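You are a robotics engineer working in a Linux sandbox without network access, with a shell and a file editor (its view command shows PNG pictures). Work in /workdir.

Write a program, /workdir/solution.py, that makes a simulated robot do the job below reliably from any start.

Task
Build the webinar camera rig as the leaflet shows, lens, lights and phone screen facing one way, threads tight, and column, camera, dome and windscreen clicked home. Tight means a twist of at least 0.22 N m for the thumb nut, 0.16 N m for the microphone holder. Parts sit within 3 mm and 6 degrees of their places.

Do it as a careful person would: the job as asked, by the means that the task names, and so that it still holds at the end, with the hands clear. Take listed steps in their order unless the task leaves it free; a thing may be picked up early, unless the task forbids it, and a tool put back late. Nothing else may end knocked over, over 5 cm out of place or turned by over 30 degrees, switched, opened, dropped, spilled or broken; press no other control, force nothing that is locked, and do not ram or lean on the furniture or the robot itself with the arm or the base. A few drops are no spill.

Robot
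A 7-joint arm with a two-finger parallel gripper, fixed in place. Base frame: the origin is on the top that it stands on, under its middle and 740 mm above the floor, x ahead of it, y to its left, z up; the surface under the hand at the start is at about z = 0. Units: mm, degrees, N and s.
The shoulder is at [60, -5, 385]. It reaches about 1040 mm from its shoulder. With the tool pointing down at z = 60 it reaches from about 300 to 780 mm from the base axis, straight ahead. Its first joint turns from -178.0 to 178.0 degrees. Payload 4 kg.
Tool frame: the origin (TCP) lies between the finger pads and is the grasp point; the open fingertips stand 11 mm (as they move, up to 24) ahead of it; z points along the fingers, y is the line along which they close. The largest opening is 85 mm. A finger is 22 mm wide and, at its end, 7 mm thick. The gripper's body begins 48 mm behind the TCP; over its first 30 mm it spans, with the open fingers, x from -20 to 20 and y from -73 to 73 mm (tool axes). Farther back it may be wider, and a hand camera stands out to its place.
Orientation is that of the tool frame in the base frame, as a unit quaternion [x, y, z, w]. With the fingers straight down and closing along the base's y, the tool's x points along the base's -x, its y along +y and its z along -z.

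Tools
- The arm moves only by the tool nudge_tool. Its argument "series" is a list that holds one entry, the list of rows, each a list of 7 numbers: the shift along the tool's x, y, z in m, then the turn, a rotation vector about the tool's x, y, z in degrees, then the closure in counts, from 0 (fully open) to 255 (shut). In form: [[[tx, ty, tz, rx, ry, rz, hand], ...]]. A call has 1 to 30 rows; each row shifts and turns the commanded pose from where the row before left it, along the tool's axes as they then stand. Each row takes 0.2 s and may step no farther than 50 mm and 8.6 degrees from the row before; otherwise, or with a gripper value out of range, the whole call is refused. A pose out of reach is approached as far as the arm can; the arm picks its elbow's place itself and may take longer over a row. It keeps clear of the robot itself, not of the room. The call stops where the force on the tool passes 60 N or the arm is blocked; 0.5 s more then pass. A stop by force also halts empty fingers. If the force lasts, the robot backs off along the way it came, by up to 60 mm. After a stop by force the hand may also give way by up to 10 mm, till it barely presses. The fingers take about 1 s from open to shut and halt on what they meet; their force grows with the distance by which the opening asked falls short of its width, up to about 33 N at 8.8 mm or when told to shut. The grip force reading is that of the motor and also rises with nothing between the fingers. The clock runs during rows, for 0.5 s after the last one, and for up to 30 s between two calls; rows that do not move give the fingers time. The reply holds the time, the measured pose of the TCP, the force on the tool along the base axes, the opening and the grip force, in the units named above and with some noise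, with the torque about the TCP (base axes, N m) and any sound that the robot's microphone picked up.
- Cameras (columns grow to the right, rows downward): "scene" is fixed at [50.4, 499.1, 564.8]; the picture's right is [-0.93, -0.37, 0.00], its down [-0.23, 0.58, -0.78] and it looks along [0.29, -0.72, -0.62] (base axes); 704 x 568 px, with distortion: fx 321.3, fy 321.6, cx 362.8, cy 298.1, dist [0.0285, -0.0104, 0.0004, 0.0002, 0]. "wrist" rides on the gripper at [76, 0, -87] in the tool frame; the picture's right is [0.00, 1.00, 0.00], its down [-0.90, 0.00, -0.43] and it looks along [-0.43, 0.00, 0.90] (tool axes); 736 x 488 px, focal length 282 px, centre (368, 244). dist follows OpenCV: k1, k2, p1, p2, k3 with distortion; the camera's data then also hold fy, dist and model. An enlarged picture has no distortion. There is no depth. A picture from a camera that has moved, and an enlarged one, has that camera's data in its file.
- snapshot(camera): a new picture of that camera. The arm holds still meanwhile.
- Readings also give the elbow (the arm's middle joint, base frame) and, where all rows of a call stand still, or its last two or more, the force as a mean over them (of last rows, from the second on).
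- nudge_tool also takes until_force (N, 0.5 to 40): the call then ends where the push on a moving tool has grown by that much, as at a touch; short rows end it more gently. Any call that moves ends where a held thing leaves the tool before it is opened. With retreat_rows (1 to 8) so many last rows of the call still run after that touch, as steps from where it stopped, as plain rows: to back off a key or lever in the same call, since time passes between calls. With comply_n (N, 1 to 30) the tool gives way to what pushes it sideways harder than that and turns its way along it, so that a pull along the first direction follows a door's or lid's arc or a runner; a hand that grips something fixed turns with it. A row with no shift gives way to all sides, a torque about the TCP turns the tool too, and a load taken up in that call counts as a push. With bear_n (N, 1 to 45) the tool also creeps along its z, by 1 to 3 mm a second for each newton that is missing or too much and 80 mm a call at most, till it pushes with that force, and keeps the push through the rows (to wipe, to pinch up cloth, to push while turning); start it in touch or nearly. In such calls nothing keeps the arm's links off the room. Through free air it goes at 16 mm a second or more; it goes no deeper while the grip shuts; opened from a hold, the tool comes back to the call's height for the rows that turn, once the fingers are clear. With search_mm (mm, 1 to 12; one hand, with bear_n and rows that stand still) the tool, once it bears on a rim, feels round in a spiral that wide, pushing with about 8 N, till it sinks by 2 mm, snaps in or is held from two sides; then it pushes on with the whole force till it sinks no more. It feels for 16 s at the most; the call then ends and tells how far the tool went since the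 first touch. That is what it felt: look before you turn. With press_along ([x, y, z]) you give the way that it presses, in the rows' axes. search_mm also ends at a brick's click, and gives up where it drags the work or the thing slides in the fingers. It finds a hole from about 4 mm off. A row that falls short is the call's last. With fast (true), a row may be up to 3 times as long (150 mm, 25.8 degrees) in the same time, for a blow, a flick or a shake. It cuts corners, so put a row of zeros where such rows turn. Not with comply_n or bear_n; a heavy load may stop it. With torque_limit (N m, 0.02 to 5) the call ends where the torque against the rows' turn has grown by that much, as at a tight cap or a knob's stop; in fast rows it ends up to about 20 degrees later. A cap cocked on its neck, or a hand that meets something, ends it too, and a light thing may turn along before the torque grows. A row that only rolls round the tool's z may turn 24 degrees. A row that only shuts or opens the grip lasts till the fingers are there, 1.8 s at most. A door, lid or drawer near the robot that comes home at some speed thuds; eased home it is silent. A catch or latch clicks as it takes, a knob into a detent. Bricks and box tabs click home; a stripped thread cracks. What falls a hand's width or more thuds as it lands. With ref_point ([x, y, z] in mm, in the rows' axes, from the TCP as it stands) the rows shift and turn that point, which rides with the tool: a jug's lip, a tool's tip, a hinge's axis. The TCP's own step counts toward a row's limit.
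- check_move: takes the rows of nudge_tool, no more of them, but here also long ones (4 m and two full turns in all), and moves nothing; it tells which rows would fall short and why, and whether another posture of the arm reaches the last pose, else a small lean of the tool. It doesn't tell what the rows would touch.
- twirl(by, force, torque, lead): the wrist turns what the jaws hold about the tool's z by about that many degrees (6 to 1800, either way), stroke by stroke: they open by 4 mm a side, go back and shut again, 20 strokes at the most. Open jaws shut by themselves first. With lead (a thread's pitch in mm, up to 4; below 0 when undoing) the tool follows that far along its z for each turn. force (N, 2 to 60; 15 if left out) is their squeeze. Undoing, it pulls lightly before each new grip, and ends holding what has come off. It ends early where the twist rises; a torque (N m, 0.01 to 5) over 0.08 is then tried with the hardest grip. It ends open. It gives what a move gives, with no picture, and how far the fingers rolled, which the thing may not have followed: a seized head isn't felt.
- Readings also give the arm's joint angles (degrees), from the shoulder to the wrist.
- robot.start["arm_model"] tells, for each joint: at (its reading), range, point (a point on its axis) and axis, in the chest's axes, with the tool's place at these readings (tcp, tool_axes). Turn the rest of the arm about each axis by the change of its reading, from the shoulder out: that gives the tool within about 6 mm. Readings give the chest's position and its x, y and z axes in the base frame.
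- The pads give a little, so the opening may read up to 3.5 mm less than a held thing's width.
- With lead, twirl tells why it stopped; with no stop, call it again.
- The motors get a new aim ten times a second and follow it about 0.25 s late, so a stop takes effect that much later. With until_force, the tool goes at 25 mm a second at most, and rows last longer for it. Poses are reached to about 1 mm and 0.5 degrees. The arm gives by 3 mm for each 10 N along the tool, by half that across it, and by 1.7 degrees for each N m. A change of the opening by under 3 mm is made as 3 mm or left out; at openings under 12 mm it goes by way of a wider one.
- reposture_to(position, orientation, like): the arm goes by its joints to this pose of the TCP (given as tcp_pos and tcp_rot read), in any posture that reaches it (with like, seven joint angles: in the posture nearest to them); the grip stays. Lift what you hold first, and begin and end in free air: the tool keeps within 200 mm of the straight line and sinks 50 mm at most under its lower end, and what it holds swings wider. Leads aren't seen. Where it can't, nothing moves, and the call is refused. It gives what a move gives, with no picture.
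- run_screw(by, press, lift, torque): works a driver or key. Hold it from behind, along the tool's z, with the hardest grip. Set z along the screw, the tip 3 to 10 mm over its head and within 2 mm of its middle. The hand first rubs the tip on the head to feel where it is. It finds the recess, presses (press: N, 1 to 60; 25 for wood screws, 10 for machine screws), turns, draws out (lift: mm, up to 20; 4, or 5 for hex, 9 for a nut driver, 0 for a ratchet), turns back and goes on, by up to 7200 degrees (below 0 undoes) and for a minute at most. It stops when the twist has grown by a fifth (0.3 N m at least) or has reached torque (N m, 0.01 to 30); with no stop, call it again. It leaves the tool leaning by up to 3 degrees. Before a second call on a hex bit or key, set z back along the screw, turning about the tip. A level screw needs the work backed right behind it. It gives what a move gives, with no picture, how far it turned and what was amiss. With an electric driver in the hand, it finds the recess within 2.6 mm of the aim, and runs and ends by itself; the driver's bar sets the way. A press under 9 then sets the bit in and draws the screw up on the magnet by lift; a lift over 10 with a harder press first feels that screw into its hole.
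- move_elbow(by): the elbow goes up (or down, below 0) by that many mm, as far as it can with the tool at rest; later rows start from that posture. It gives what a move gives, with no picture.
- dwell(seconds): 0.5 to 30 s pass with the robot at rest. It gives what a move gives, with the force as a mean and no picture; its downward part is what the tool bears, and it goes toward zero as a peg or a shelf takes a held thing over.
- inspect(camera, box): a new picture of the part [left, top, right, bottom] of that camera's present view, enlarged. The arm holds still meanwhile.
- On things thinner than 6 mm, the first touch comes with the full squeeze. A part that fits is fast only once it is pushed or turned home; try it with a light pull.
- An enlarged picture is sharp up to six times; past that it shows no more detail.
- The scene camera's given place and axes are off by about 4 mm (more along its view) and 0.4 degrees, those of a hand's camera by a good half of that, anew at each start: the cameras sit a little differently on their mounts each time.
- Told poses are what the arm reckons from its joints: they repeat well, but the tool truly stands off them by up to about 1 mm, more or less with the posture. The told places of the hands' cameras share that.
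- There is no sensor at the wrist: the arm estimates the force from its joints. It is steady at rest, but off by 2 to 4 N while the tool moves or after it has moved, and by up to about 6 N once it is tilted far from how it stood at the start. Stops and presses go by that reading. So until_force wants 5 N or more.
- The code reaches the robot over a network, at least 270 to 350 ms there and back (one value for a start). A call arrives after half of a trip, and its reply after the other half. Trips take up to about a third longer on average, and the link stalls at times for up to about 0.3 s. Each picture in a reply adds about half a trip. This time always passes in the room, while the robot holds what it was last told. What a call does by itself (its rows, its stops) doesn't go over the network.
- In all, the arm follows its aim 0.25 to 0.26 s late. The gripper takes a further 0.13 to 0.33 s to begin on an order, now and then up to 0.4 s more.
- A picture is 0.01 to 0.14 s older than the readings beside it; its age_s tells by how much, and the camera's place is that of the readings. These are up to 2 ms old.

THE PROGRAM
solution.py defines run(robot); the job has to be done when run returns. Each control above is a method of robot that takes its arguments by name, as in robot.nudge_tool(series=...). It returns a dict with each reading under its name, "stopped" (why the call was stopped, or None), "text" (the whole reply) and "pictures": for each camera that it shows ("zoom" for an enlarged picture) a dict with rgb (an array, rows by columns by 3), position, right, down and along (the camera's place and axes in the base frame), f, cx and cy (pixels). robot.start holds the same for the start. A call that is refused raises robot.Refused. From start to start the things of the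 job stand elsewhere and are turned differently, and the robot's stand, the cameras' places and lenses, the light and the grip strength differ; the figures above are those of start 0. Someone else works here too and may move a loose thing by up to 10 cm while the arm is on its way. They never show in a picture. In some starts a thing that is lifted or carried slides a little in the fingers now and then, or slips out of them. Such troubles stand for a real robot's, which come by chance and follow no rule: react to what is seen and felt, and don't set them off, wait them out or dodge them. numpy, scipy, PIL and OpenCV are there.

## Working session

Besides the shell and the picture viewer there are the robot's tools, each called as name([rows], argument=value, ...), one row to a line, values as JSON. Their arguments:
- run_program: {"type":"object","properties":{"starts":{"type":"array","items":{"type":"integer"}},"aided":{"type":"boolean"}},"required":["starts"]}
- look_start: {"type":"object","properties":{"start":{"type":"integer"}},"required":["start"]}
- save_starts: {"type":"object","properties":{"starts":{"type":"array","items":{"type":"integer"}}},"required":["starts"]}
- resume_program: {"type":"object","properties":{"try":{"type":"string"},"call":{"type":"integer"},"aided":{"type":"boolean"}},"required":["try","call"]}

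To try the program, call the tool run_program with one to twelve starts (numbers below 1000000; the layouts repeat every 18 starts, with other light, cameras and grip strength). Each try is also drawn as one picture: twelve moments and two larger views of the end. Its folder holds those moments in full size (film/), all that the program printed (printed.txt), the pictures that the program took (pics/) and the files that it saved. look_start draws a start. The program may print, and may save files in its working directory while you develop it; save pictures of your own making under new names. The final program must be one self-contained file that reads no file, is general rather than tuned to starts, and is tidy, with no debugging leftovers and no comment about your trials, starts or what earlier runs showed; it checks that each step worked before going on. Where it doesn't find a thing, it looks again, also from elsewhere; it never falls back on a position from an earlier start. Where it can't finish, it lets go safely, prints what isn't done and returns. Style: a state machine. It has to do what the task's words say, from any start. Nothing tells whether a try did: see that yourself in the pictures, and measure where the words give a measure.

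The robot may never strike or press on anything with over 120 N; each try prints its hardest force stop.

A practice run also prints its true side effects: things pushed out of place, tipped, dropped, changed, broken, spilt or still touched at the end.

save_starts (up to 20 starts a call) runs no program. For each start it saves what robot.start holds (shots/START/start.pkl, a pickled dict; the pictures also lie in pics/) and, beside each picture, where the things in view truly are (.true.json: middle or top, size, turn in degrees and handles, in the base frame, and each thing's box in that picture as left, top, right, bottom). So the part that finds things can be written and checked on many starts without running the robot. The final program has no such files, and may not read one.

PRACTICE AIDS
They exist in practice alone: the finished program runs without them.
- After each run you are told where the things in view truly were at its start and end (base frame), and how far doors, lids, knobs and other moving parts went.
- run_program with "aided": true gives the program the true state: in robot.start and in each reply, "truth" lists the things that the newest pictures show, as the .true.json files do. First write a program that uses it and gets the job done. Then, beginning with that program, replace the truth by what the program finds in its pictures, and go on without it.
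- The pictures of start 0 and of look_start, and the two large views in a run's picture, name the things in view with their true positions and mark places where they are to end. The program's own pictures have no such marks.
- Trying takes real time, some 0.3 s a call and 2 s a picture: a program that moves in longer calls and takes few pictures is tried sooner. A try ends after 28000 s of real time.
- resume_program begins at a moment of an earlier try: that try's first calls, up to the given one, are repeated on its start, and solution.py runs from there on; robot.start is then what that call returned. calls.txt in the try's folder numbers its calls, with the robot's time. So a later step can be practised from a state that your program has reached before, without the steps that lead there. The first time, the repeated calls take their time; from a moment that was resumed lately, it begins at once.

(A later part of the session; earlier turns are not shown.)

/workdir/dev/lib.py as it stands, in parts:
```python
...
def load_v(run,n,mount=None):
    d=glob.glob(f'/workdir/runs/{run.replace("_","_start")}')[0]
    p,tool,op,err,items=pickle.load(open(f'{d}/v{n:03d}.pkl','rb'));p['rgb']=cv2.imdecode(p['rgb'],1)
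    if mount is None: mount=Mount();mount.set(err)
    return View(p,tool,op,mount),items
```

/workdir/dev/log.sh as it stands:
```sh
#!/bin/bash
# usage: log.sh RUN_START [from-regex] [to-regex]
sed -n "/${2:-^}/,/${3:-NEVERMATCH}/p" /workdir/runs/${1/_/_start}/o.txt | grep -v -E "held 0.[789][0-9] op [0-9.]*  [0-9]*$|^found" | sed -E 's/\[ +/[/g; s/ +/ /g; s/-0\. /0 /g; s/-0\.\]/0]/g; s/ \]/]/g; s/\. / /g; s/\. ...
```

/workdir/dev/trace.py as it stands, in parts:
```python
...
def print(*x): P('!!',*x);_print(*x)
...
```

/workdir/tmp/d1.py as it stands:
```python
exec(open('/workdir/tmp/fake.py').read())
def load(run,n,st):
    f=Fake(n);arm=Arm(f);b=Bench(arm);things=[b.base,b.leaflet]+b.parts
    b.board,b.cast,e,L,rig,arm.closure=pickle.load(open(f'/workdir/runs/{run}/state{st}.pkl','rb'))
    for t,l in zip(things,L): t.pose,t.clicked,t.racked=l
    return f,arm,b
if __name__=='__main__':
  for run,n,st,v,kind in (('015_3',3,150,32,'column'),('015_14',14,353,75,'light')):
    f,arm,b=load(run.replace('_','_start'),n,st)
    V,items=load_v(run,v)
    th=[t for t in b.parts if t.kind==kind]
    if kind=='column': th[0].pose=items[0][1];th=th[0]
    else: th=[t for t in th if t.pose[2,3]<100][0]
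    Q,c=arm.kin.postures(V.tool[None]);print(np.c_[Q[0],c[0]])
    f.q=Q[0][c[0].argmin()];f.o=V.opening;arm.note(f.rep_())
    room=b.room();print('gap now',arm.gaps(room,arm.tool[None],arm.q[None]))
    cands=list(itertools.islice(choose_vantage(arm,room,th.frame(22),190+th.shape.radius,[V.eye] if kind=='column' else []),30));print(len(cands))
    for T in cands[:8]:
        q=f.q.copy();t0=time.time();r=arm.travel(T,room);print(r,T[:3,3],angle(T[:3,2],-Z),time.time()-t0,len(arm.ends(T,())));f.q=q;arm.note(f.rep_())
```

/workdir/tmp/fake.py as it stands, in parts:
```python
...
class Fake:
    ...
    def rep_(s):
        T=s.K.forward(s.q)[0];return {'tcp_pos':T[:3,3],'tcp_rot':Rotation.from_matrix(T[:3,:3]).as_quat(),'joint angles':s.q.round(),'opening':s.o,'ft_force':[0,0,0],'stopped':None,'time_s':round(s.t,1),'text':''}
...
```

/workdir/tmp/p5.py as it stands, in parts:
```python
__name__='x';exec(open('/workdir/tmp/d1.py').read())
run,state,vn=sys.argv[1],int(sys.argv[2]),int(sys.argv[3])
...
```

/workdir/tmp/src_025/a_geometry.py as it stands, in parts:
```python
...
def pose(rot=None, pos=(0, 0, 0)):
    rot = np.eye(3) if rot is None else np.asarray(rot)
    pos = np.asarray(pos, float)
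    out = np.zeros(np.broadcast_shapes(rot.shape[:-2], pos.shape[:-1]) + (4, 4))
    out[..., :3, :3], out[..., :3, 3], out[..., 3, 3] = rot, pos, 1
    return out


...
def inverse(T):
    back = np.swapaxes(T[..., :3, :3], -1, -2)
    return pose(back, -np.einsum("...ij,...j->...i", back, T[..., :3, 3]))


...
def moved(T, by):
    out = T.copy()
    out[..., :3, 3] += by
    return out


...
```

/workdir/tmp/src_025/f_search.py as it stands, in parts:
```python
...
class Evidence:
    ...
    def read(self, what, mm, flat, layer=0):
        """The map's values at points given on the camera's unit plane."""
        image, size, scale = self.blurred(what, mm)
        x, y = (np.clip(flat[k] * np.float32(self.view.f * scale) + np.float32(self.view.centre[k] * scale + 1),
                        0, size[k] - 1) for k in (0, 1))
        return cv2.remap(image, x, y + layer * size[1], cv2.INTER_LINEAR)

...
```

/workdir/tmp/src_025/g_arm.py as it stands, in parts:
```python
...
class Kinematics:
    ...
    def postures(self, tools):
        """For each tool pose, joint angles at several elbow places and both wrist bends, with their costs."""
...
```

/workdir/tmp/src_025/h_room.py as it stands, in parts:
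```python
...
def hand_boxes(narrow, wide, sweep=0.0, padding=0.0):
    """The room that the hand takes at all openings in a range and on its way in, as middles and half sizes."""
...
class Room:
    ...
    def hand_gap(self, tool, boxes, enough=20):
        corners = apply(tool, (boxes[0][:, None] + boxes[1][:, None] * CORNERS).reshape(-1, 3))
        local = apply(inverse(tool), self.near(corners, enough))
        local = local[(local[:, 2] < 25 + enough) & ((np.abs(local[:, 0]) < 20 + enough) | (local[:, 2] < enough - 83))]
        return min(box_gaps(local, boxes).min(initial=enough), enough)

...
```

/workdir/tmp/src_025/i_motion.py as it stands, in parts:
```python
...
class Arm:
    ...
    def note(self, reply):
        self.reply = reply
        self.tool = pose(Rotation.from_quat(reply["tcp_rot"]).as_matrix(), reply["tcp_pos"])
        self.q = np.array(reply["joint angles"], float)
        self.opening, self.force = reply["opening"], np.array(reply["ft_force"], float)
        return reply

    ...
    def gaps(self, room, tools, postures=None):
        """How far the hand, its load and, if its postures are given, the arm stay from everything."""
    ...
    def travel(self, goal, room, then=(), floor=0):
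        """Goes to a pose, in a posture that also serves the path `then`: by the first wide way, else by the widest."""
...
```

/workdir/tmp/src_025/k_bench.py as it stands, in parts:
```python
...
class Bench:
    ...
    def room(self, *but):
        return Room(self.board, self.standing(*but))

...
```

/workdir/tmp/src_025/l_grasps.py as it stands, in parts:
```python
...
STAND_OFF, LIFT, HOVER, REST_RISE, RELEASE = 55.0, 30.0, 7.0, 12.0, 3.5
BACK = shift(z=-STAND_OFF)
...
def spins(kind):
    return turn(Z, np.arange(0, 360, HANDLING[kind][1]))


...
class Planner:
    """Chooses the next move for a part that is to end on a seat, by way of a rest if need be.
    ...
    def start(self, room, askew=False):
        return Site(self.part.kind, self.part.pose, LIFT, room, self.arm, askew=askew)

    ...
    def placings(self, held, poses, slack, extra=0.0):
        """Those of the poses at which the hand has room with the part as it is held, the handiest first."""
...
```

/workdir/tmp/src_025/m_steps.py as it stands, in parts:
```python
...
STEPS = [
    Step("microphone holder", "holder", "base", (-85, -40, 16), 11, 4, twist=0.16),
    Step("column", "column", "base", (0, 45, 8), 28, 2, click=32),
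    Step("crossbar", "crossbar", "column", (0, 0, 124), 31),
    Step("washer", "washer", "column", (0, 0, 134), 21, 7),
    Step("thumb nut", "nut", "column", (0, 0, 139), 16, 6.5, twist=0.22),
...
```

```bash
cd /workdir; sed -n 425,432p runs/025_start56/calls.txt | cut -c1-250; grep -n -A8 "plan final 3.72" runs/025_start56/o.txt | cut -c1-120;  grep -n -A5 "plan final 9.35" runs/025_start56/o.txt | cut -c1-120; W=170 dev/log.sh 025_54 "== right light" "== left diff" | head -30; ls runs/025_start56/pics | head -5; cat runs/025_start56/pics/$(ls runs/025_start56/pics | grep json | head -1) | head -c 600
```

```text
425 1075.2 s nudge_tool
426 1076.9 s nudge_tool
427 1079.2 s nudge_tool
428 1081.4 s nudge_tool
429 1081.7 s inspect
430 1088.8 s nudge_tool
431 1090.9 s nudge_tool
432 1091.2 s inspect
163:  plan final 3.72 tilt 30>59 w 74.0 slack 7.0 at [ 0.  -8.6 38.4]  cpu 336
164-  confirm True 0.83 [-0.1 -0.4 -0. ][-0.1 -0.   0.1] 112
165-  held 0.83 op 74.10  113
166-!! right light: no clear way with the part
167-  held 0.81 op 74.10  114
168-  held 0.82 op 74.10  115
169-   #523 nudge_[5] t=1296 h=0.5 F=[1.7, -3.2, 0.4] row 8: TOUCH 
170-  examine light 0.79 [-233.  -73.   20.] tilt 90 [ 0.3  0.6 -0.2][ 0.  -0.1  0.3] [116, 117]
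171-  plan rest 1.59 tilt 0>0 w 74.0 slack 7.0 at [ 0. -8. 45.] [-231.6  -77.8   20.2] cpu 355
133:  plan final 9.35 tilt 30>90 w 56.0 slack 7.0 at [46.  -9.4 45. ]  cpu 292
134-  confirm True 0.81 [-0.1 -0.   0.2][-0.1 -0.3 -0.1] 89
135-  held 0.80 op 56.10  90
136-!! right light: no clear way with the part
137-  held 0.79 op 56.10  91
138-  held 0.79 op 56.10  92
== right light call 392 base [0 0 0][0 0 0] t 1053.70 cpu 240 real 2204
 examine light 0.58 [272 -54 21] tilt 84 [-0.8 0 -2.3][2.1 6.7 0.2] [81 82]
 plan rest 9.51 tilt 18>75 w 56.0 slack 7.0 at [-14 25.7 45] [-41.5 -76.7 45.7] cpu 246
 confirm True 0.70 [0.7 -0.9 2.4][-1.9 -5.2 0.1] 83
 held 0.72 op 56.00 [-0.3 0.1 -0.1][-1 -0.9 0.4] 84
 #411 [5] t=1103 h=12.0 F=[1.6 -1.6 3.3] row 3: TOUCH 
 examine light 0.68 [-72 -117 29] tilt 105 [24.9 -16.8 -19.7][47.7 77.6 -25.2] [86 87 88]
 plan rest 7.23 tilt 21>75 w 56.0 slack 7.0 at [-20.9 23.8 45] [-41.5 -76.7 45.7] cpu 261
 confirm True 0.83 [-0.2 0 -0.2][-0.1 -0.9 0.2] 89
 #436 [5] t=1168 h=11.7 F=[0.8 -1.9 0.4] row 3: TOUCH 
 examine light 0.72 [-72 -120 29] tilt 104 [26.8 -16.5 -20.5][45.4 77.4 -21.8] [92 93]
 plan rest 6.67 tilt 19>75 w 56.0 slack 7.0 at [-23.5 19.4 45] [-41.5 -76.7 45.7] cpu 272
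 confirm True 0.83 [0 0 0.1][0.6 0.3 -0.1] 94
 #458 [5] t=1225 h=12.2 F=[1.5 -2.5 1.3] row 4: TOUCH 
 examine light 0.75 [-72 -119 28] tilt 104 [25.4 -16.4 -20.8][46.4 77 -23.3] [97 98]
 plan rest 6.81 tilt 20>75 w 56.0 slack 7.0 at [-23.5 19.4 45] [-41.5 -76.7 45.7] cpu 284
 confirm True 0.82 [0 -0.1 0.4][0.4 0.3 0] 99
 #480 [5] t=1286 h=11.8 F=[0.8 -2.4 2.7] row 3: TOUCH 
 examine light 0.72 [-72 -120 28] tilt 104 [27.1 -16.4 -20.6][45.5 77.5 -22.2] [102 103]
 plan rest 6.71 tilt 19>75 w 56.0 slack 7.0 at [-23.5 19.4 45] [-41.5 -76.7 45.7] cpu 293
 confirm True 0.83 [-0.1 -0.1 0.5][0.6 0.3 0] 104
!! right light: no clear way with the part
 #505 [5] t=1345 h=0.3 F=[-1.4 1.6 0.6] row 8: TOUCH 
 examine light 0.61 [112 -89 21] tilt 87 [-0.8 0.7 -2.3][2.9 -1.8 -1] [108 109]
 plan rest 6.66 tilt 43>45 w 56.0 slack 7.0 at [9.6 18 45] [115.3 -118.5 45.7] cpu 307
 confirm True 0.80 [0.3 -0.1 1.3][-2.7 1.8 0.8] 110
 examine light 0.72 [80 -128 45] tilt 90 [0 0.2 0.3][0.2 -0.1 -0.2] [113 114]
 plan final 4.54 tilt 45>45 w 14.0 slack 7.0 at [-4.7 5 74.9] cpu 312
 confirm True 0.84 [0 0 -0.1][-0.1 -0.1 0] 115
 aligned: seat moved [0.2 -0.2 0] off [-1 0 20.3][-0.1 0.3 -0.4]
000_scene.json
000_scene.png
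000_wrist.json
000_wrist.png
003_zoom.json
{"position": [399.9, 649.3, 564.5], "right": [-0.9774, 0.2115, 0.0], "down": [0.181, 0.8364, -0.5173], "along": [-0.1094, -0.5056, -0.8558], "f": 301.7, "cx": 362.8, "cy": 298.1, "fy": 302.0, "dist": [0.0285, -0.0104, 0.0004, 0.0002, 0], "model": "radial", "age_s": 0.087}
```

```bash
cd /workdir; cat > tmp/d3.py <<'E'
__name__='x';exec(open('/workdir/tmp/d1.py').read())
run,state,vn,k,kind=sys.argv[1],int(sys.argv[2]),int(sys.argv[3]),int(sys.argv[4]),sys.argv[5]
f,arm,b=load(run.replace('_','_start'),4,state)
V,items=load_v(run,vn)
Q,c=arm.kin.postures(V.tool[None])
T0=items[0][1]
part=min([t for t in b.parts if t.kind==kind],key=lambda t:t.pose[2,3]);part.pose=None;held=inverse(V.tool)@T0;arm.load=(part.shape,held)
step=STEPS[k];sup=b.base if step.on=='base' else [t for t in b.parts if t.kind==step.on][0];seat=sup.pose@step.place
pl=Planner(arm,b,part,step,seat,[]);room=b.room()
poses=moved(seat,3*Z)@spins(kind)
old=arm.width;n=[0]
def ic(room,tools,post):
    r=old(room,tools,post);n[0]+=1
    if n[0]%8==1 and n[0]<20:print('   ',r,tools[:,2,3].max().round(),arm.gaps(room,tools,post).round().astype(int))
    return r
arm.width=ic
for j in np.argsort(c[0])[:2]:
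  f.q=Q[0][j];f.o=V.opening;arm.note(f.rep_());print(arm.q,V.opening);n[0]=0
  print([ (room.hand_gap(T@inverse(held),hand_boxes(round(V.opening),min(85,round(V.opening)+7),sweep=55),20)) for T in poses])
  for T in pl.placings(held,poses,3.5):
    T=moved(T,-3*Z);tool=T@inverse(held);goal=moved(tool,(step.depth+HOVER+6)*Z)
    ends=arm.ends(goal,[tool,tool@BACK]);print('ends',ends,[arm.gaps(room,goal[None],[e]) for e in ends],arm.gaps(room,arm.tool[None],[arm.q]))
    print(arm.travel(goal,room,[tool,tool@BACK]),n);break
E
OMP_NUM_THREADS=1 timeout 250 python3 tmp/d3.py 025_56 395 90 8 light;  OMP_NUM_THREADS=1 timeout 250 python3 tmp/d3.py 025_56 395 113 8 light; python3 -c "
import pickle;print(pickle.load(open('shots/4/start.pkl','rb'))['arm_model']['range'])"
```

```text
[ 37.  61.   0.  69. -30.  66. -51.] 56.1
[np.float64(3.3575074414060992)]
ends [array([115.16,  70.54,   0.07,  97.14,  35.26,  99.73, -83.63]), array([125.16,  71.33,  14.96,  97.56,  28.52,  93.03, -72.76]), array([105.3 ,  72.2 , -14.75,  96.73,  40.88, 107.54, -93.92])] [array([13.]), array([13.]), array([13.])] [20.]
    -6.983857774657849 216.0 [20 20 20 20 20 20  9  9 14  9  1 -6 -7 -7 -7 -7 -7 -7 -7 -6 -6 -3 -2  1  0  6 13 13 13]
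    -6.9983437243491835 230.0 [20 20 20 20 20 20 20 20 20 20 20 20 17  8  1 -6 -7 -7 -7 -7 -7 -7 -3 -3  4 11 15 16 18 19 20 20 20 13 13]
    -6.969160399857913 230.0 [20 20 20 20 20 20 20 20 20 20 20 20 20 20 17  8  0 -7 -7 -7 -7 -6 -7 -2  0  9  5  2  4  4  6  6  5  7  6  6  8 10 13 13]
True [42]
[ 45.  62.  17.  69. -44.  72. -43.] 56.1
[np.float64(3.3575074414060992)]
ends [array([115.16,  70.54,   0.07,  97.14,  35.26,  99.73, -83.63]), array([125.16,  71.33,  14.96,  97.56,  28.52,  93.03, -72.76]), array([134.51,  74.5 ,  29.31,  97.96,  20.72,  87.76, -61.17])] [array([13.]), array([13.]), array([-5.74])] [20.]
    -6.951520254422746 216.0 [20 20 20 20 20 19  8  9 15  9  1 -6 -7 -7 -7 -7 -7 -7 -7 -6 -4 -3 -3  1  1  6 13 13 13]
    -6.985257285057912 216.0 [20 20 20 19 20 19  9  4  8 12  9  0 -6 -6 -7 -7 -7 -7 -7 -7 -7 -7 -4 -3 -1  1  0  6  9  9  9]
    -6.985175786947536 216.0 [20 20 20 20 20 20 20 20 20 20 20 20 20 11 12 20 12  4 -5 -6 -7 -7 -7 -6 -4 -7 -7 -6 -7 -7 -6 -5 -3 -3  2  0  3  7  9  9]
True [39]
[  61.   56.   18.  110. -131.   24.  134.] 74.1
[np.float64(11.589785729729769)]
ends [array([77.94, 56.54,  0.04, 86.18, 11.08, 95.97,  7.68]), array([88.23, 57.36, 17.87, 86.68,  2.72, 94.6 , 19.25]), array([ 67.86,  58.4 , -17.68,  85.69,  19.19,  98.96,  -3.62])] [array([13.]), array([13.]), array([13.])] [13.79]
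    -7.98979419145202 209.0 [14 14 14 18 11  4  0 -1 -1  4  1 -3 -4 -6 -7 -7 -7 -7 -7 -8 -8 -8 -8 -8 -8 -8 -8 -8 -7 -4  1  4  8 13 13 13]
    -2.7235026199650605 209.0 [14 14 20 20 20 20 20 20 20 20 20 20 20 20 20 20 20 20 20 20 20 20 20 20 15 20 20 20 20 20 20 20 16  4 -3  0  3 13 13 13 13]
    15.0 278.0 [14 14 20 20 20 20 20 20 20 20 20 20 20 20 20 20 20 20 20 20 20 20 20 20 20 20 20 20 20 20 20 20 20 20 20 20 20 20 20 20 20 15 16 19 20 20 13 13]
True [17]
[  72.   61.   35.  110. -122.   35.  117.] 74.1
[np.float64(11.589785729729769)]
ends [array([77.94, 56.54,  0.04, 86.18, 11.08, 95.97,  7.68]), array([88.23, 57.36, 17.87, 86.68,  2.72, 94.6 , 19.25]), array([ 67.86,  58.4 , -17.68,  85.69,  19.19,  98.96,  -3.62])] [array([13.]), array([13.]), array([13.])] [11.1]
    -7.989080873112513 209.0 [11 11 11 20 17 13 13  8  7 14 10 -2 -6 -7 -7 -7 -8 -8 -8 -8 -8 -8 -8 -8 -5  2  4  8 13 13 13]
True [8]
[[-175.0, 175.0], [-126.0, 126.0], [-175.0, 175.0], [2.0, 145.0], [-175.0, 175.0], [-117.0, 117.0], [-175.0, 175.0]]
```

```bash
cd /workdir; cat >> tmp/d3.py <<'E'
E
sed -i 's/^old=arm.width;n=\[0\]/_r=f.reposture_to\ndef rp(position,orientation,like):\n    qs=np.linspace(f.q,like,30);P=np.array([arm.kin.forward(q)[0][:3,3] for q in qs]);a,b_=P[0],P[-1];s=np.clip((P-a)@(b_-a)\/((b_-a)@(b_-a)),0,1)\n    print("REPOSTURE",f.q,np.array(like),"dev",np.linalg.norm(P-a-s[:,None]*(b_-a),axis=1).max(),np.linalg.norm(P-np.linspace(a,b_,30),axis=1).max(),"sink",min(a[2],b_[2])-P[:,2].min());return _r(position,orientation,like)\nf.reposture_to=rp\nold=arm.width;n=[0]/; s/if n\[0\]%8==1 and n\[0\]<20/if 0/' tmp/d3.py; for a in "025_56 395 90" "025_56 395 113" "023_50 358 83"; do OMP_NUM_THREADS=1 timeout 250 python3 tmp/d3.py $a 8 light | grep -E "REPO|True|False"; done; sed -n 515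,521p runs/025_start56/calls.txt; grep -c reposture runs/025*/calls.txt
```

```text
REPOSTURE [ 57.15  37.25  13.84  49.59  -8.34  93.93 -76.63] [107.27  24.59  -6.45 100.88  34.21 106.67 -61.67] dev 63.43685009789557 84.00648019823787 sink 39.24736060215946
True [42]
REPOSTURE [ 62.58  39.73  32.77  40.24 -20.87 103.89 -71.48] [107.42  21.64  -6.18  96.99  35.27 112.16 -57.38] dev 61.95518283596381 84.53754466430814 sink 39.75331761442612
True [39]
REPOSTURE [  20.85   40.42  -42.18  106.51 -114.06  -21.69  133.01] [ 67.67  56.18 -18.01  85.84  18.75 100.95  -3.22] dev 302.43483087019695 302.8595288836569 sink 39.4890354327772
True [17]
True [8]
REPOSTURE [ 53.02  40.49   8.28  43.24  -5.45  96.6  -46.3 ] [100.35  22.13  -7.05 104.93  38.44 102.77 -57.91] dev 63.2463312713425 80.04598069571152 sink 37.01038877062001
True [13]
REPOSTURE [ 57.38  42.88  26.16  32.71 -18.29 106.71 -41.96] [100.56  19.    -6.66 100.99  39.32 108.06 -53.1 ] dev 60.41605607806249 79.10258119036948 sink 36.14296114174908
True [12]
515 1272.0 s nudge_tool
516 1272.3 s inspect
517 1279.6 s nudge_tool
518 1281.7 s nudge_tool
519 1282.0 s inspect
520 1291.4 s nudge_tool
521 1291.7 s inspect
runs/025_start54/calls.txt:3
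runs/025_start55/calls.txt:2
runs/025_start56/calls.txt:2
runs/025_start57/calls.txt:1
runs/025_start58/calls.txt:1
runs/025_start59/calls.txt:0
```

```bash
cd /workdir && wc -l src/*.py && cat src/l_grasps.py
```

```text
   100 src/a_geometry.py
   266 src/b_solids.py
    63 src/c_parts.py
    52 src/d_hand.py
   307 src/e_views.py
   180 src/f_search.py
    96 src/g_arm.py
    73 src/h_room.py
   358 src/i_motion.py
   200 src/j_finding.py
   255 src/k_bench.py
   416 src/l_grasps.py
    35 src/m_steps.py
   404 src/n_builder.py
  2805 total
# ------------------------------------------------------------------ grasps

class Pinch:
    """Two opposite faces of a part on which the pads can close: a box that they span, and the axis between them."""

    def __init__(self, axis, x, y, z, cost=0.0):
        box = Box(x, y, z)
        self.axis, self.cost = np.eye(3)[axis], cost
        self.width, self.centre = (box.high - box.low)[axis], (box.high + box.low) / 2
        spans = [[0] if k == axis else spread(-s / 2, s / 2, np.clip(s / 16, 1, 2.5)) for k, s in enumerate(box.high - box.low)]
        self.patch, self.size = np.array(list(itertools.product(*spans))), box.high - box.low
        self.first = X if axis == 2 else -Z

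    def askew(self):
        """The same faces met at a slant, which is good enough to bring a part nearer."""
        for about, degrees in itertools.product((self.first, np.cross(self.first, self.axis)), (-30, -15, 15, 30)):
            other, rot = copy.copy(self), turn(about, degrees)[:3, :3]
            other.axis, other.first, other.cost = rot @ self.axis, rot @ self.first, self.cost + abs(degrees) / 8
            other.width = np.abs(other.axis) @ np.minimum(self.size, self.width * 1.2)
            if other.width < FULL_OPENING - 8:
                yield other


# For each kind: its weight in grams, the turns about z that leave it the same, and its pinches.
HANDLING = {
    "holder": (30, 15, [Pinch(1, 2, 33.4, (0, 40)), Pinch(2, 22, 22, (0, 40), 2)]),
    "column": (140, 90, [Pinch(1, 20, 20, (40, 120))]),
    "crossbar": (130, 360, [Pinch(0, 40, (-75, -15), (0, 10)), Pinch(1, (20, 75), 30, (0, 10)), Pinch(1, (-75, -20), 30, (0, 10))]),
    "washer": (5, 15, [Pinch(1, 2, 28, (0, 5)), Pinch(2, 19, 19, (0, 5), 2)]),
    "nut": (15, 15, [Pinch(1, 2, 33.4, (4, 18)), Pinch(2, 13, 13, (0, 18), 2)]),
    "camera": (80, 360, [Pinch(0, 58, 28, (12, 46)), Pinch(1, 18, (-32, 17), (20, 38), 2),
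                         Pinch(2, (8, 26), 28, (9, 49), 2), Pinch(2, (-26, -8), 28, (9, 49), 2)]),
    "dome": (5, 15, [Pinch(1, 2, 17.8, (0, 18)), Pinch(2, 7, 7, (0, 23), 1.5)]),
    "light": (80, 360, [Pinch(0, 74, 24, (17, 73)), Pinch(1, 36, (-2, 12), (25, 73)), Pinch(2, (7, 37), 24, (17, 73), 1),
                        Pinch(2, (-37, -7), 24, (17, 73), 1), Pinch(0, 10, 10, (0, 17), 3)]),
    "diffuser": (20, 180, [Pinch(0, 61.8, 4.2, (0, 66)), Pinch(1, 40, 4.2, (0, 66), 8)]),
    "cradle": (50, 180, [Pinch(1, 60, 24, (0, 34)), Pinch(0, 78, 24, (0, 34), 1), Pinch(2, 60, 24, (0, 34), 1)]),
    "microphone": (70, 15, [Pinch(1, 2, 22, (0, 61)), Pinch(1, 2, 19, (61, 85), 0.5)]),
    "phone": (100, 360, [Pinch(0, 66, 9, (30, 134)), Pinch(1, 40, 9, (50, 134), 8)]),
    "windscreen": (5, 15, [Pinch(1, 2, 36, (0, 28)), Pinch(2, 8, 8, (0, 42), 6)]),
}
FOAM = "windscreen"
SLACKS = ((7.0, 0.0), (3.0, 1.5))  # room between a pad and the part before closing, and what that costs
STAND_OFF, LIFT, HOVER, REST_RISE, RELEASE = 55.0, 30.0, 7.0, 12.0, 3.5
BACK = shift(z=-STAND_OFF)
SURE_LEAD, SLIGHT_LEAD = 0.25, 0.06  # by how much a surprising fit has to beat the expected one


class Reach:
    """All grasps of a pinch from one direction; they differ in where the pads lie on the faces."""

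    def __init__(self, kind, pinch, along, closing):
        shape, self.width = SHAPES[kind], pinch.width
        self.frame = pose(np.column_stack([np.cross(closing, along), closing, along]), pinch.centre)
        patch, tip = (pinch.patch @ self.frame[:3, :3])[:, ::2], fingertip(pinch.width)
        heart, axis = apply(inverse(self.frame), [shape.skin.mean(0), (0, 0, pinch.centre[2])])[:, ::2]
        low, high = patch.min(0) + (-6, 2 - tip), patch.max(0) + (6, 22 - tip)
        step = np.clip(np.sqrt(np.prod(high - low) / 170), 1.5, 5)
        cloud = apply(inverse(self.frame), shape.cloud)
        deepest = np.array([0, cloud[:, 2].max() - tip - 1.25])  # the grid includes the grasp that just clears the ground
        ranges = [step * np.arange(a // step, b // step + 1) for a, b in zip(low - deepest, high - deepest)]
        spots = deepest + np.array(list(itertools.product(*ranges)))
        on_pad = patch - spots[:, None]
        touch = (np.abs(on_pad[..., 0]) < 10) & (on_pad[..., 1] < tip - 1) & (on_pad[..., 1] > tip - 35)
        count = np.maximum(touch.sum(1), 1)
        centre = np.einsum("np,npk->nk", touch, on_pad) / count[:, None]
        extent = np.sqrt(np.sum(touch * np.sum((on_pad - centre[:, None]) ** 2, -1), 1) / count) + 0.01
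        across = self.frame[2, [2, 0]] * (1, -1)
        lever = HANDLING[kind][0] * np.linalg.norm(spots + centre - heart, axis=1) + 150 * np.abs((spots + centre - axis) @ across)
        cost = pinch.cost + (8 + lever / 200) / extent + np.square(centre[:, 0] / 7)
        cost += np.square(np.maximum(7 + centre[:, 1] - tip, 0) / 4) + np.square(np.maximum(tip - centre[:, 1] - 15, 0) / 5)
        cost += 9 * np.square(np.maximum(1 - np.max(touch * (tip - on_pad[..., 1]), 1) / 9, 0))
        self.spots = spots
        gaps = self.gaps(cloud, hand_boxes(self.width + 1, self.width + 14, sweep=40), 3)
        keep = (gaps > 0.2) & (cost < 20)
        self.spots, self.cost = spots[keep], cost[keep]

    @property
    def offsets(self):
        return np.insert(self.spots, 1, 0, axis=1)

    def gaps(self, points, boxes, enough):
        """For each grasp, how far the hand stays from points that are given in this frame."""
        low, high = self.offsets.min(0), self.offsets.max(0)
        gaps = np.full(len(self.spots), float(enough))
        for middle, half in zip(*boxes):
            near = points[np.all(np.abs(points - middle - (low + high) / 2) < half + (high - low) / 2 + enough, 1)] - middle
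            near = near[::len(near) // 700 + 1]
            if len(near):
                flat = np.maximum(*(np.abs(near[:, 2 * k] - self.spots[:, k, None]) - half[2 * k] for k in (0, 1)))
                gaps = np.minimum(gaps, np.maximum(flat, np.abs(near[:, 1]) - half[1]).min(1))
        return gaps


@functools.cache
def reaches(kind, askew):
    pinches = [other for pinch in HANDLING[kind][2] for other in (pinch.askew() if askew else [pinch])]
    found = [Reach(kind, pinch, turn(pinch.axis, degrees)[:3, :3] @ pinch.first, sign * pinch.axis)
             for pinch, degrees, sign in itertools.product(pinches, range(0, 360, 15), (1, -1))]
    return [reach for reach in found if len(reach.spots)]


def spins(kind):
    return turn(Z, np.arange(0, 360, HANDLING[kind][1]))


def nearest_spin(kind, T, like):
    """The pose, turned in a way that leaves the part the same, that is most like another."""
    poses = T @ spins(kind)
    return poses[turn_between(poses, like).argmin()]


def misfit(shape, seat, T):
    """How far a pose is beside a seat and over it, at its foot or its middle, and how far it is turned."""
    offsets = apply(inverse(seat) @ T, [(0, 0, 0), shape.middle * Z]) - [(0, 0, 0), shape.middle * Z]
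    turned = angle(seat[:3, 2], T[:3, 2]) if shape.round else turn_between(seat, T)
    return np.linalg.norm(offsets[:, :2], axis=1).max(), offsets[0, 2], turned


def sway(shape, seat, T):
    """By how many mm its lean on a seat moves a part's middle, or its turn there its ends."""
    local = seat[:3, :3].T @ T[:3, :3]
    return max(shape.middle[2] * np.linalg.norm(local[:2, 2]), 0 if shape.round else shape.high[0] * abs(local[1, 0]))


def squeezed(held, grasp):
    """The pose in the hand after the pads have turned and pushed the part square to them."""
    centre = apply(held, grasp[:3, 3])
    held = turned_about(held, centre, swing(held[:3, :3] @ grasp[:3, 1], Y))
    return moved(held, -centre[1] * Y)


def fit_held(shape, T, evidence, lead, askew=False, blockers=()):
    """The pose of a held part, and whether it has slid or swung between the pads since it was at T."""
    view, axes = evidence.view, evidence.view.tool[:3, :3]
    pads, closing = apply(view.tool, 10 * Z), axes[:, 1]
    down = unit(closing * closing[2] - Z + 0.05 * axes[:, 2])
    pivot, free = apply(inverse(T), pads), leeway([2, 0.4, 2], [1.5, 5, 1.5], axes)
    stayed = refine(shape, T, [view], (1.5, 1, 0.7), leeway([0.5, 0.4, 0.5], 1, axes), None, blockers, pivot)
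    starts = [moved(T, mm * down) for mm in (0, 3.5, 7, 11, 16, -3.5)]
    starts += [turned_about(T, pads, np.radians(degrees) * closing) for degrees in (6, -6, 14, -14)]
    fit, merit = best_fit(shape, stayed, starts, [view], free, lead, blockers, pivot)
    if merit < SEEN + 0.1 or askew:
        freedom = np.diag([1.0] * 6 if askew else [1, 0.1, 1, 0.1, 1, 0.1]) @ np.kron(np.eye(2), axes.T)
        starts = np.array([turned_about(T, pads, np.radians(degrees) * closing) for degrees in range(-75, 76, 15)])
        starts = evolve(shape, starts, lambda tried, blur: scores(shape, tried, [evidence], blur), COARSE_TO_FINE, freedom)[0]
        fit = best_fit(shape, fit, starts, [view], free, SURE_LEAD, blockers, pivot)[0]
    slid = fit is not stayed
    if shape.round:
        fit = pose(turned_about(T, T[:3, 3], swing(T[:3, 2], fit[:3, 2]))[:3, :3], fit[:3, 3])
    return fit, slid


class Site:
    """What it costs to have the hand on a part at some pose, and a rise above it, for each of its grasps."""

    def __init__(self, kind, T, rise, room, arm, slacks=SLACKS, askew=False):
        self.kind, self.T, self.rise, self.room, self.kin = kind, T, rise, room, arm.kin
        self.reaches, self.slacks, self.known = reaches(kind, askew), slacks, {}
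        self.points = room.near(T[None, :3, 3], 480)
        self.poses = T @ spins(kind)
        frames = np.array([r.frame @ pose(None, r.offsets[r.cost.argmin()]) for r in self.reaches])
        tools = self.poses @ frames[:, None]
        tilt = angle(tools[..., :3, 2], -Z)
        self.rough = np.full(tilt.shape, np.inf)
        fits = tilt < 96
        fits[fits] = self.room.hand_gaps(moved(tools[fits], 18 * Z), hand_boxes(0, 0)) > 0
        if fits.any():
            self.rough[fits] = self.kin.postures(moved(tools[fits], -6 * tools[fits][:, :3, 2]))[1].min(1)
        self.leaning = np.square(tilt / 55)
        self.rough += self.leaning
        self.least = self.rough.min(1)

    def costs(self, index):
        """For each grasp of a reach: the cost, and the spin and slack that have it."""
        if index not in self.known:
            count = len(self.reaches[index].spots)
            best, choice = np.full(count, np.inf), np.zeros((count, 2))
            for spin in np.argsort(self.rough[index]):
                if self.rough[index, spin] >= best.min() + 0.3:
                    break
                cost, slack = self.spin_costs(index, spin)
                choice[cost < best] = np.column_stack([np.full(count, spin), slack])[cost < best]
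                best = np.minimum(best, cost)
            self.known[index] = best, choice
        return self.known[index]

    def bounds(self):
        """For each reach, the least that a grasp here can cost; exact for the better ones."""
        bounds, best = self.least + [reach.cost.min() for reach in self.reaches], np.inf
        for index in np.argsort(bounds):
            if bounds[index] >= best + 6:
                break
            bounds[index] = np.min(self.reaches[index].cost + self.costs(index)[0])
            best = min(best, bounds[index])
        return bounds

    def spin_costs(self, index, spin):
        reach = self.reaches[index]
        frame = self.poses[spin] @ reach.frame
        tools = frame @ pose(None, reach.offsets)
        points, up = apply(inverse(frame), self.points), frame[2, :3]
        ahead = np.abs(points - self.rise / 2 * up - reach.offsets.mean(0) - (22, 0, -180)) - self.rise / 2 * np.abs(up)
        points = points[np.all(ahead < (92, 90, 215) + np.ptp(reach.offsets, axis=0) / 1.5, 1)]
        options = []
        for slack, extra in self.slacks:
            boxes = hand_boxes(reach.width, min(reach.width + 2 * slack, FULL_OPENING), sweep=STAND_OFF, padding=4)
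            ground = self.room.hand_gaps(tools, boxes)
            gaps = reach.gaps(points, boxes, 8) if ground.max() > 1 else ground
            for share in (0.5, 1) if gaps.max() > 1 and up[2] > -0.99 else ():
                gaps = np.minimum(gaps, reach.gaps(points - share * self.rise * up, boxes, 8))
            cost = extra + 4 * np.square(1 - gaps / 8) + 2 * np.square(np.maximum(1 - ground / 4, 0))
            options.append(np.where(np.minimum(gaps, ground) > 1, cost, np.inf))
            if gaps.min() > 5 or ground.max() <= 1:
                break
        cost, slack = np.min(options, 0), np.array(self.slacks)[np.argmin(options, 0), 0]
        fits = np.flatnonzero(np.isfinite(cost))
        if len(fits):
            tools = tools[fits]
            postures, strains = self.kin.postures(np.concatenate([tools, moved(tools, (self.rise + 6) * Z), tools @ BACK]))
            strains = strains.reshape(3, len(fits), -1).max(0)
            cost[fits] += strains.min(1) + self.leaning[index, spin]
            if self.room.arm_gap(self.kin.forward(postures[strains.min(1).argmin(), strains.min(0).argmin()])[1]) < 10:
                cost += 5
        return cost, slack


class Move:
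    """One way to take a part at one site and bring it to another."""

    def __init__(self, cost, index, spot, start, end):
        reach = start.reaches[index]
        self.cost, self.index, self.width, self.final, self.askew = cost, index, reach.width, False, False
        self.grasp = reach.frame @ pose(None, reach.offsets[spot])
        self.empty = reach.width / (4 if start.kind == FOAM else 2) - 1  # fingers that are closer hold nothing
        (first, self.slack), (last, self.end_slack) = start.costs(index)[1][spot], end.costs(index)[1][spot]
        self.start_spin, self.end_spin = spins(start.kind)[[int(first), int(last)]]
        self.start, self.end = start.poses[int(first)], end.poses[int(last)]


def best_move(start, end, limit=36.0, shunned=None):
    """The cheapest move between two sites, or None; `shunned` adds costs to some reaches."""
    own = [r.cost + (shunned or {}).get(k, 0) for k, r in enumerate(start.reaches)]
    bounds, best = start.least + end.least + [cost.min() for cost in own], None
    for index in np.argsort(bounds):
        if bounds[index] >= limit:
            break
        cost = own[index] + start.costs(index)[0]
        if cost.min() + end.least[index] < limit:
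            cost = cost + end.costs(index)[0]
            if cost.min() < limit:
                limit, best = cost.min(), Move(cost.min(), index, cost.argmin(), start, end)
    return best


# For each kind, its directions that may point up when it is put down to be taken afresh.
RESTS = {"holder": [Z, X], "column": tilts(86.3), "crossbar": [Z], "washer": [Z], "nut": [Z, X], "camera": [Z, -Y, X, -X],
         "dome": [Z, X], "light": [Y, -Y, X, -X], "diffuser": [Y], "cradle": [Z, Y], "microphone": [Z, X],
         "phone": [Y, -Y, Z], "windscreen": [Z, X]}


def centred(shape, turns):
    """The shape, turned so, with its middle over the origin and its lowest point at that height."""
    return moved(turns, -apply(turns, shape.middle[None])[:, 0] * (1, 1, 0) - apply(turns, shape.edge).min(1) * Z)


def rest_poses(shape, turns, relief, board):
    """For each of the turns, poses on level places that have room round them and lie within easy reach."""
    rough = (relief.high - relief.low > 1.5) | (relief.high > 26)
    flat, loose, low = (cv2.distanceTransform(np.uint8(mask), cv2.DIST_L2, 5) * relief.CELL
                        for mask in (~rough, relief.high < 26, relief.high < 60))
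    spots = apply(board, list(itertools.product(range(-456, 441, 8), range(-136, 185, 8), [0])))
    spots[:, 2] = relief.under(spots[None], relief.low)[0]
    handy = np.square((np.linalg.norm(spots[:, :2], axis=1) - 540) / 130) + 1.5 * (np.abs(spots[:, 2] - BOARD_TOP) > 2)
    handy += 4 * np.square(np.maximum(1 - relief.under(spots[None], low)[0] / 170, 0))
    for T in centred(shape, turns):
        points = spots[:, None] + apply(T, shape.edge[::len(shape.edge) // 40 + 1])
        level, room = relief.under(points, flat), relief.under(points, loose)
        cost = handy + np.square(np.maximum(1 - level.min(1) / 25, 0)) + 8 * np.mean(np.square(np.maximum(1 - room / 50, 0)), 1)
        cost += 100 * ((level.min(1) < 5) | (np.abs(relief.under(points, relief.low) - spots[:, 2:]).max(1) > 1.5))
        for _ in range(2):
            if cost.min() < 100:
                yield moved(T, spots[cost.argmin()])
                cost += 100 * (np.linalg.norm(spots - spots[cost.argmin()], axis=1) < 110)


def best_relay(start, end, rests, limit, shunned):
    """The first move of the cheapest way with a rest; failing that, a move to the rest that is most upright."""
    def hindrance(rest):
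        return 25 + angle(rest.T[:3, 2], Z) / 15

    best = None
    bounds = [(np.min(start.bounds + rest.least), min(np.min(end.bounds + rest.least), hindrance(rest))) for rest in rests]
    for k in np.argsort(np.sum(bounds, 1))[:25] if rests else ():
        first = sum(bounds[k]) < limit and best_move(start, rests[k], limit - bounds[k][1], shunned)
        if first:
            second = best_move(rests[k], end, hindrance(rests[k]))
            first.total = first.cost + (second.cost if second else hindrance(rests[k]))
            if first.total < limit:
                limit, best = first.total, first
    return best


KEEP_FREE = Shape(Box(280, 180, (0, 90), "any"), gap=6, skin_gap=6)


class Planner:
    """Chooses the next move for a part that is to end on a seat, by way of a rest if need be.

    `coming` lists what will be built in before this part, as shapes and poses.
    """

    def __init__(self, arm, bench, part, step, seat, coming):
        self.arm, self.bench, self.part, self.step, self.goal, self.coming = arm, bench, part, step, seat, coming

    def room(self, later=False, *ignored):
        return Room(self.bench.board, self.bench.standing(self.part, *ignored) + later * self.coming)

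    def start(self, room, askew=False):
        return Site(self.part.kind, self.part.pose, LIFT, room, self.arm, askew=askew)

    def seat(self, room):
        step = self.step
        lowest = 0 if step.click else max(step.rest, 1)
        return Site(step.kind, moved(self.goal, lowest * Z), step.depth + HOVER - lowest, room, self.arm, ((RELEASE, 0),))

    def rest_poses(self, turns):
        bench = self.bench
        things = bench.standing(self.part) + [(KEEP_FREE, bench.base.pose)] * bool(self.coming) + self.coming
        return list(rest_poses(self.part.shape, turns, Relief(bench.board, things), bench.board))

    def rests(self, turns, room, askew=False):
        return [Site(self.part.kind, T, REST_RISE, room, self.arm, askew=askew) for T in self.rest_poses(turns)]

    def perches(self, room):
        """Rests for a flat part on top of the rack's empty pockets, where the fingers can reach round it."""
        part = self.part
        if part.kind not in ("diffuser", "phone"):
            return []
        turns = centred(part.shape, self.bench.board @ self.lying())
        tops = apply(self.bench.board, [(*at, BOARD_TOP + height) for at, _, _, height in POCKETS if height > 15])
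        return [Site(part.kind, T, REST_RISE, room, self.arm) for top in tops for T in moved(turns, top)
                if room.thing_gap(part.shape, moved(T, 9 * Z)) > 8]

    def lying(self):
        return standings(RESTS[self.part.kind], 30, self.part.shape.round)

    def onward(self):
        room = self.room()
        start, end = self.start(room), self.seat(room)
        direct = best_move(start, end, shunned=self.part.shunned)
        if direct:
            direct.final = True
            if self.part.racked or direct.cost < end.bounds.min() + 7:
                return direct
        elif np.isinf(start.bounds.min() + end.bounds.min()):
            return None
        rests = self.rests(self.lying(), room) + self.perches(room)
        return best_relay(start, end, rests, direct.cost - 3 if direct else 70, self.part.shunned) or direct

    def clear_away(self):
        """A move to a rest where the part is in nobody's way until its turn."""
        start, later = self.start(self.room()), self.room(later=True)
        if np.isfinite(start.bounds.min()):
            return best_relay(start, self.seat(later), self.rests(self.lying(), later), 70, self.part.shunned)

    def haul(self):
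        """A move that brings a part, lying as it does, to where there is more room."""
        room, best = self.room(), None
        start = self.start(room, askew=True)
        for rest in self.rests(turn(Z, np.arange(-60, 61, 30)) @ pose(self.part.pose[:3, :3]), self.room(later=True), askew=True):
            best = best_move(start, rest, best.cost if best else 45) or best
        if best:
            best.askew = True
        return best

    def will_be_in_the_way(self):
        """Whether the part lies on the base, or where the rig will make it hard to take."""
        base = self.bench.base
        points = apply(inverse(base.pose) @ self.part.pose, self.part.shape.cloud)
        gap = np.max(np.abs(points[:, :2]) - base.shape.high[:2], 1).min()
        if not 0 < gap < 70:
            return gap <= 0
        now, later = (self.start(self.room(later)).bounds.min() for later in (False, True))
        return later > now + 4

    def hindrance(self, others):
        """The one of the other parts that leaves the most room round this one or its seat, once it is gone."""
        def trouble(*ignored):
            room = self.room(False, *ignored)
            return sum(min(site.bounds.min(), 50) for site in (self.start(room), self.seat(room)))

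        near = [t for t in others if min(np.linalg.norm(t.middle - p) for p in (self.part.middle, self.goal[:3, 3])) < 170]
        troubles = [trouble(t) for t in near]
        if near and min(troubles) < trouble() - 3:
            return near[np.argmin(troubles)]

    def placings(self, held, poses, slack, extra=0.0):
        """Those of the poses at which the hand has room with the part as it is held, the handiest first."""
        arm, room, tools = self.arm, self.room(), poses @ inverse(held)
        width = round(2 * self.part.shape.high[0] if self.part.kind == FOAM else arm.opening)
        boxes = hand_boxes(width, min(width + 2 * slack, FULL_OPENING), sweep=STAND_OFF)
        drops = np.maximum(1 - room.hand_gaps(tools, boxes), 0)
        postures, costs = arm.kin.postures(moved(tools, drops[:, None] * Z))
        costs = np.min(costs + np.abs(postures - arm.q).max(2) / 150, 1) + np.square(angle(tools[:, :3, 2], -Z) / 55)
        costs += drops / 2 + extra
        for k in np.argsort(costs)[:min(np.isfinite(costs).sum(), 60)]:
            if room.hand_gap(moved(tools[k], drops[k] * Z), boxes, 3) > 0.5:
                yield moved(poses[k], drops[k] * Z)

    def set_downs(self, held, slack):
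        """Poses at which to be rid of the held part: where it lies firmly, or else with the fingers straight down."""
        firm = (np.reshape(self.rest_poses(self.lying()), (-1, 1, 4, 4)) @ spins(self.part.kind)).reshape(-1, 4, 4)
        anyhow = np.reshape(self.rest_poses(turn(Z, np.arange(0, 360, 45)) @ turn(Y, 180) @ pose(held[:3, :3])), (-1, 4, 4))
        return self.placings(held, np.concatenate([firm, anyhow]), slack, np.repeat([0, 6], [len(firm), len(anyhow)]))
```

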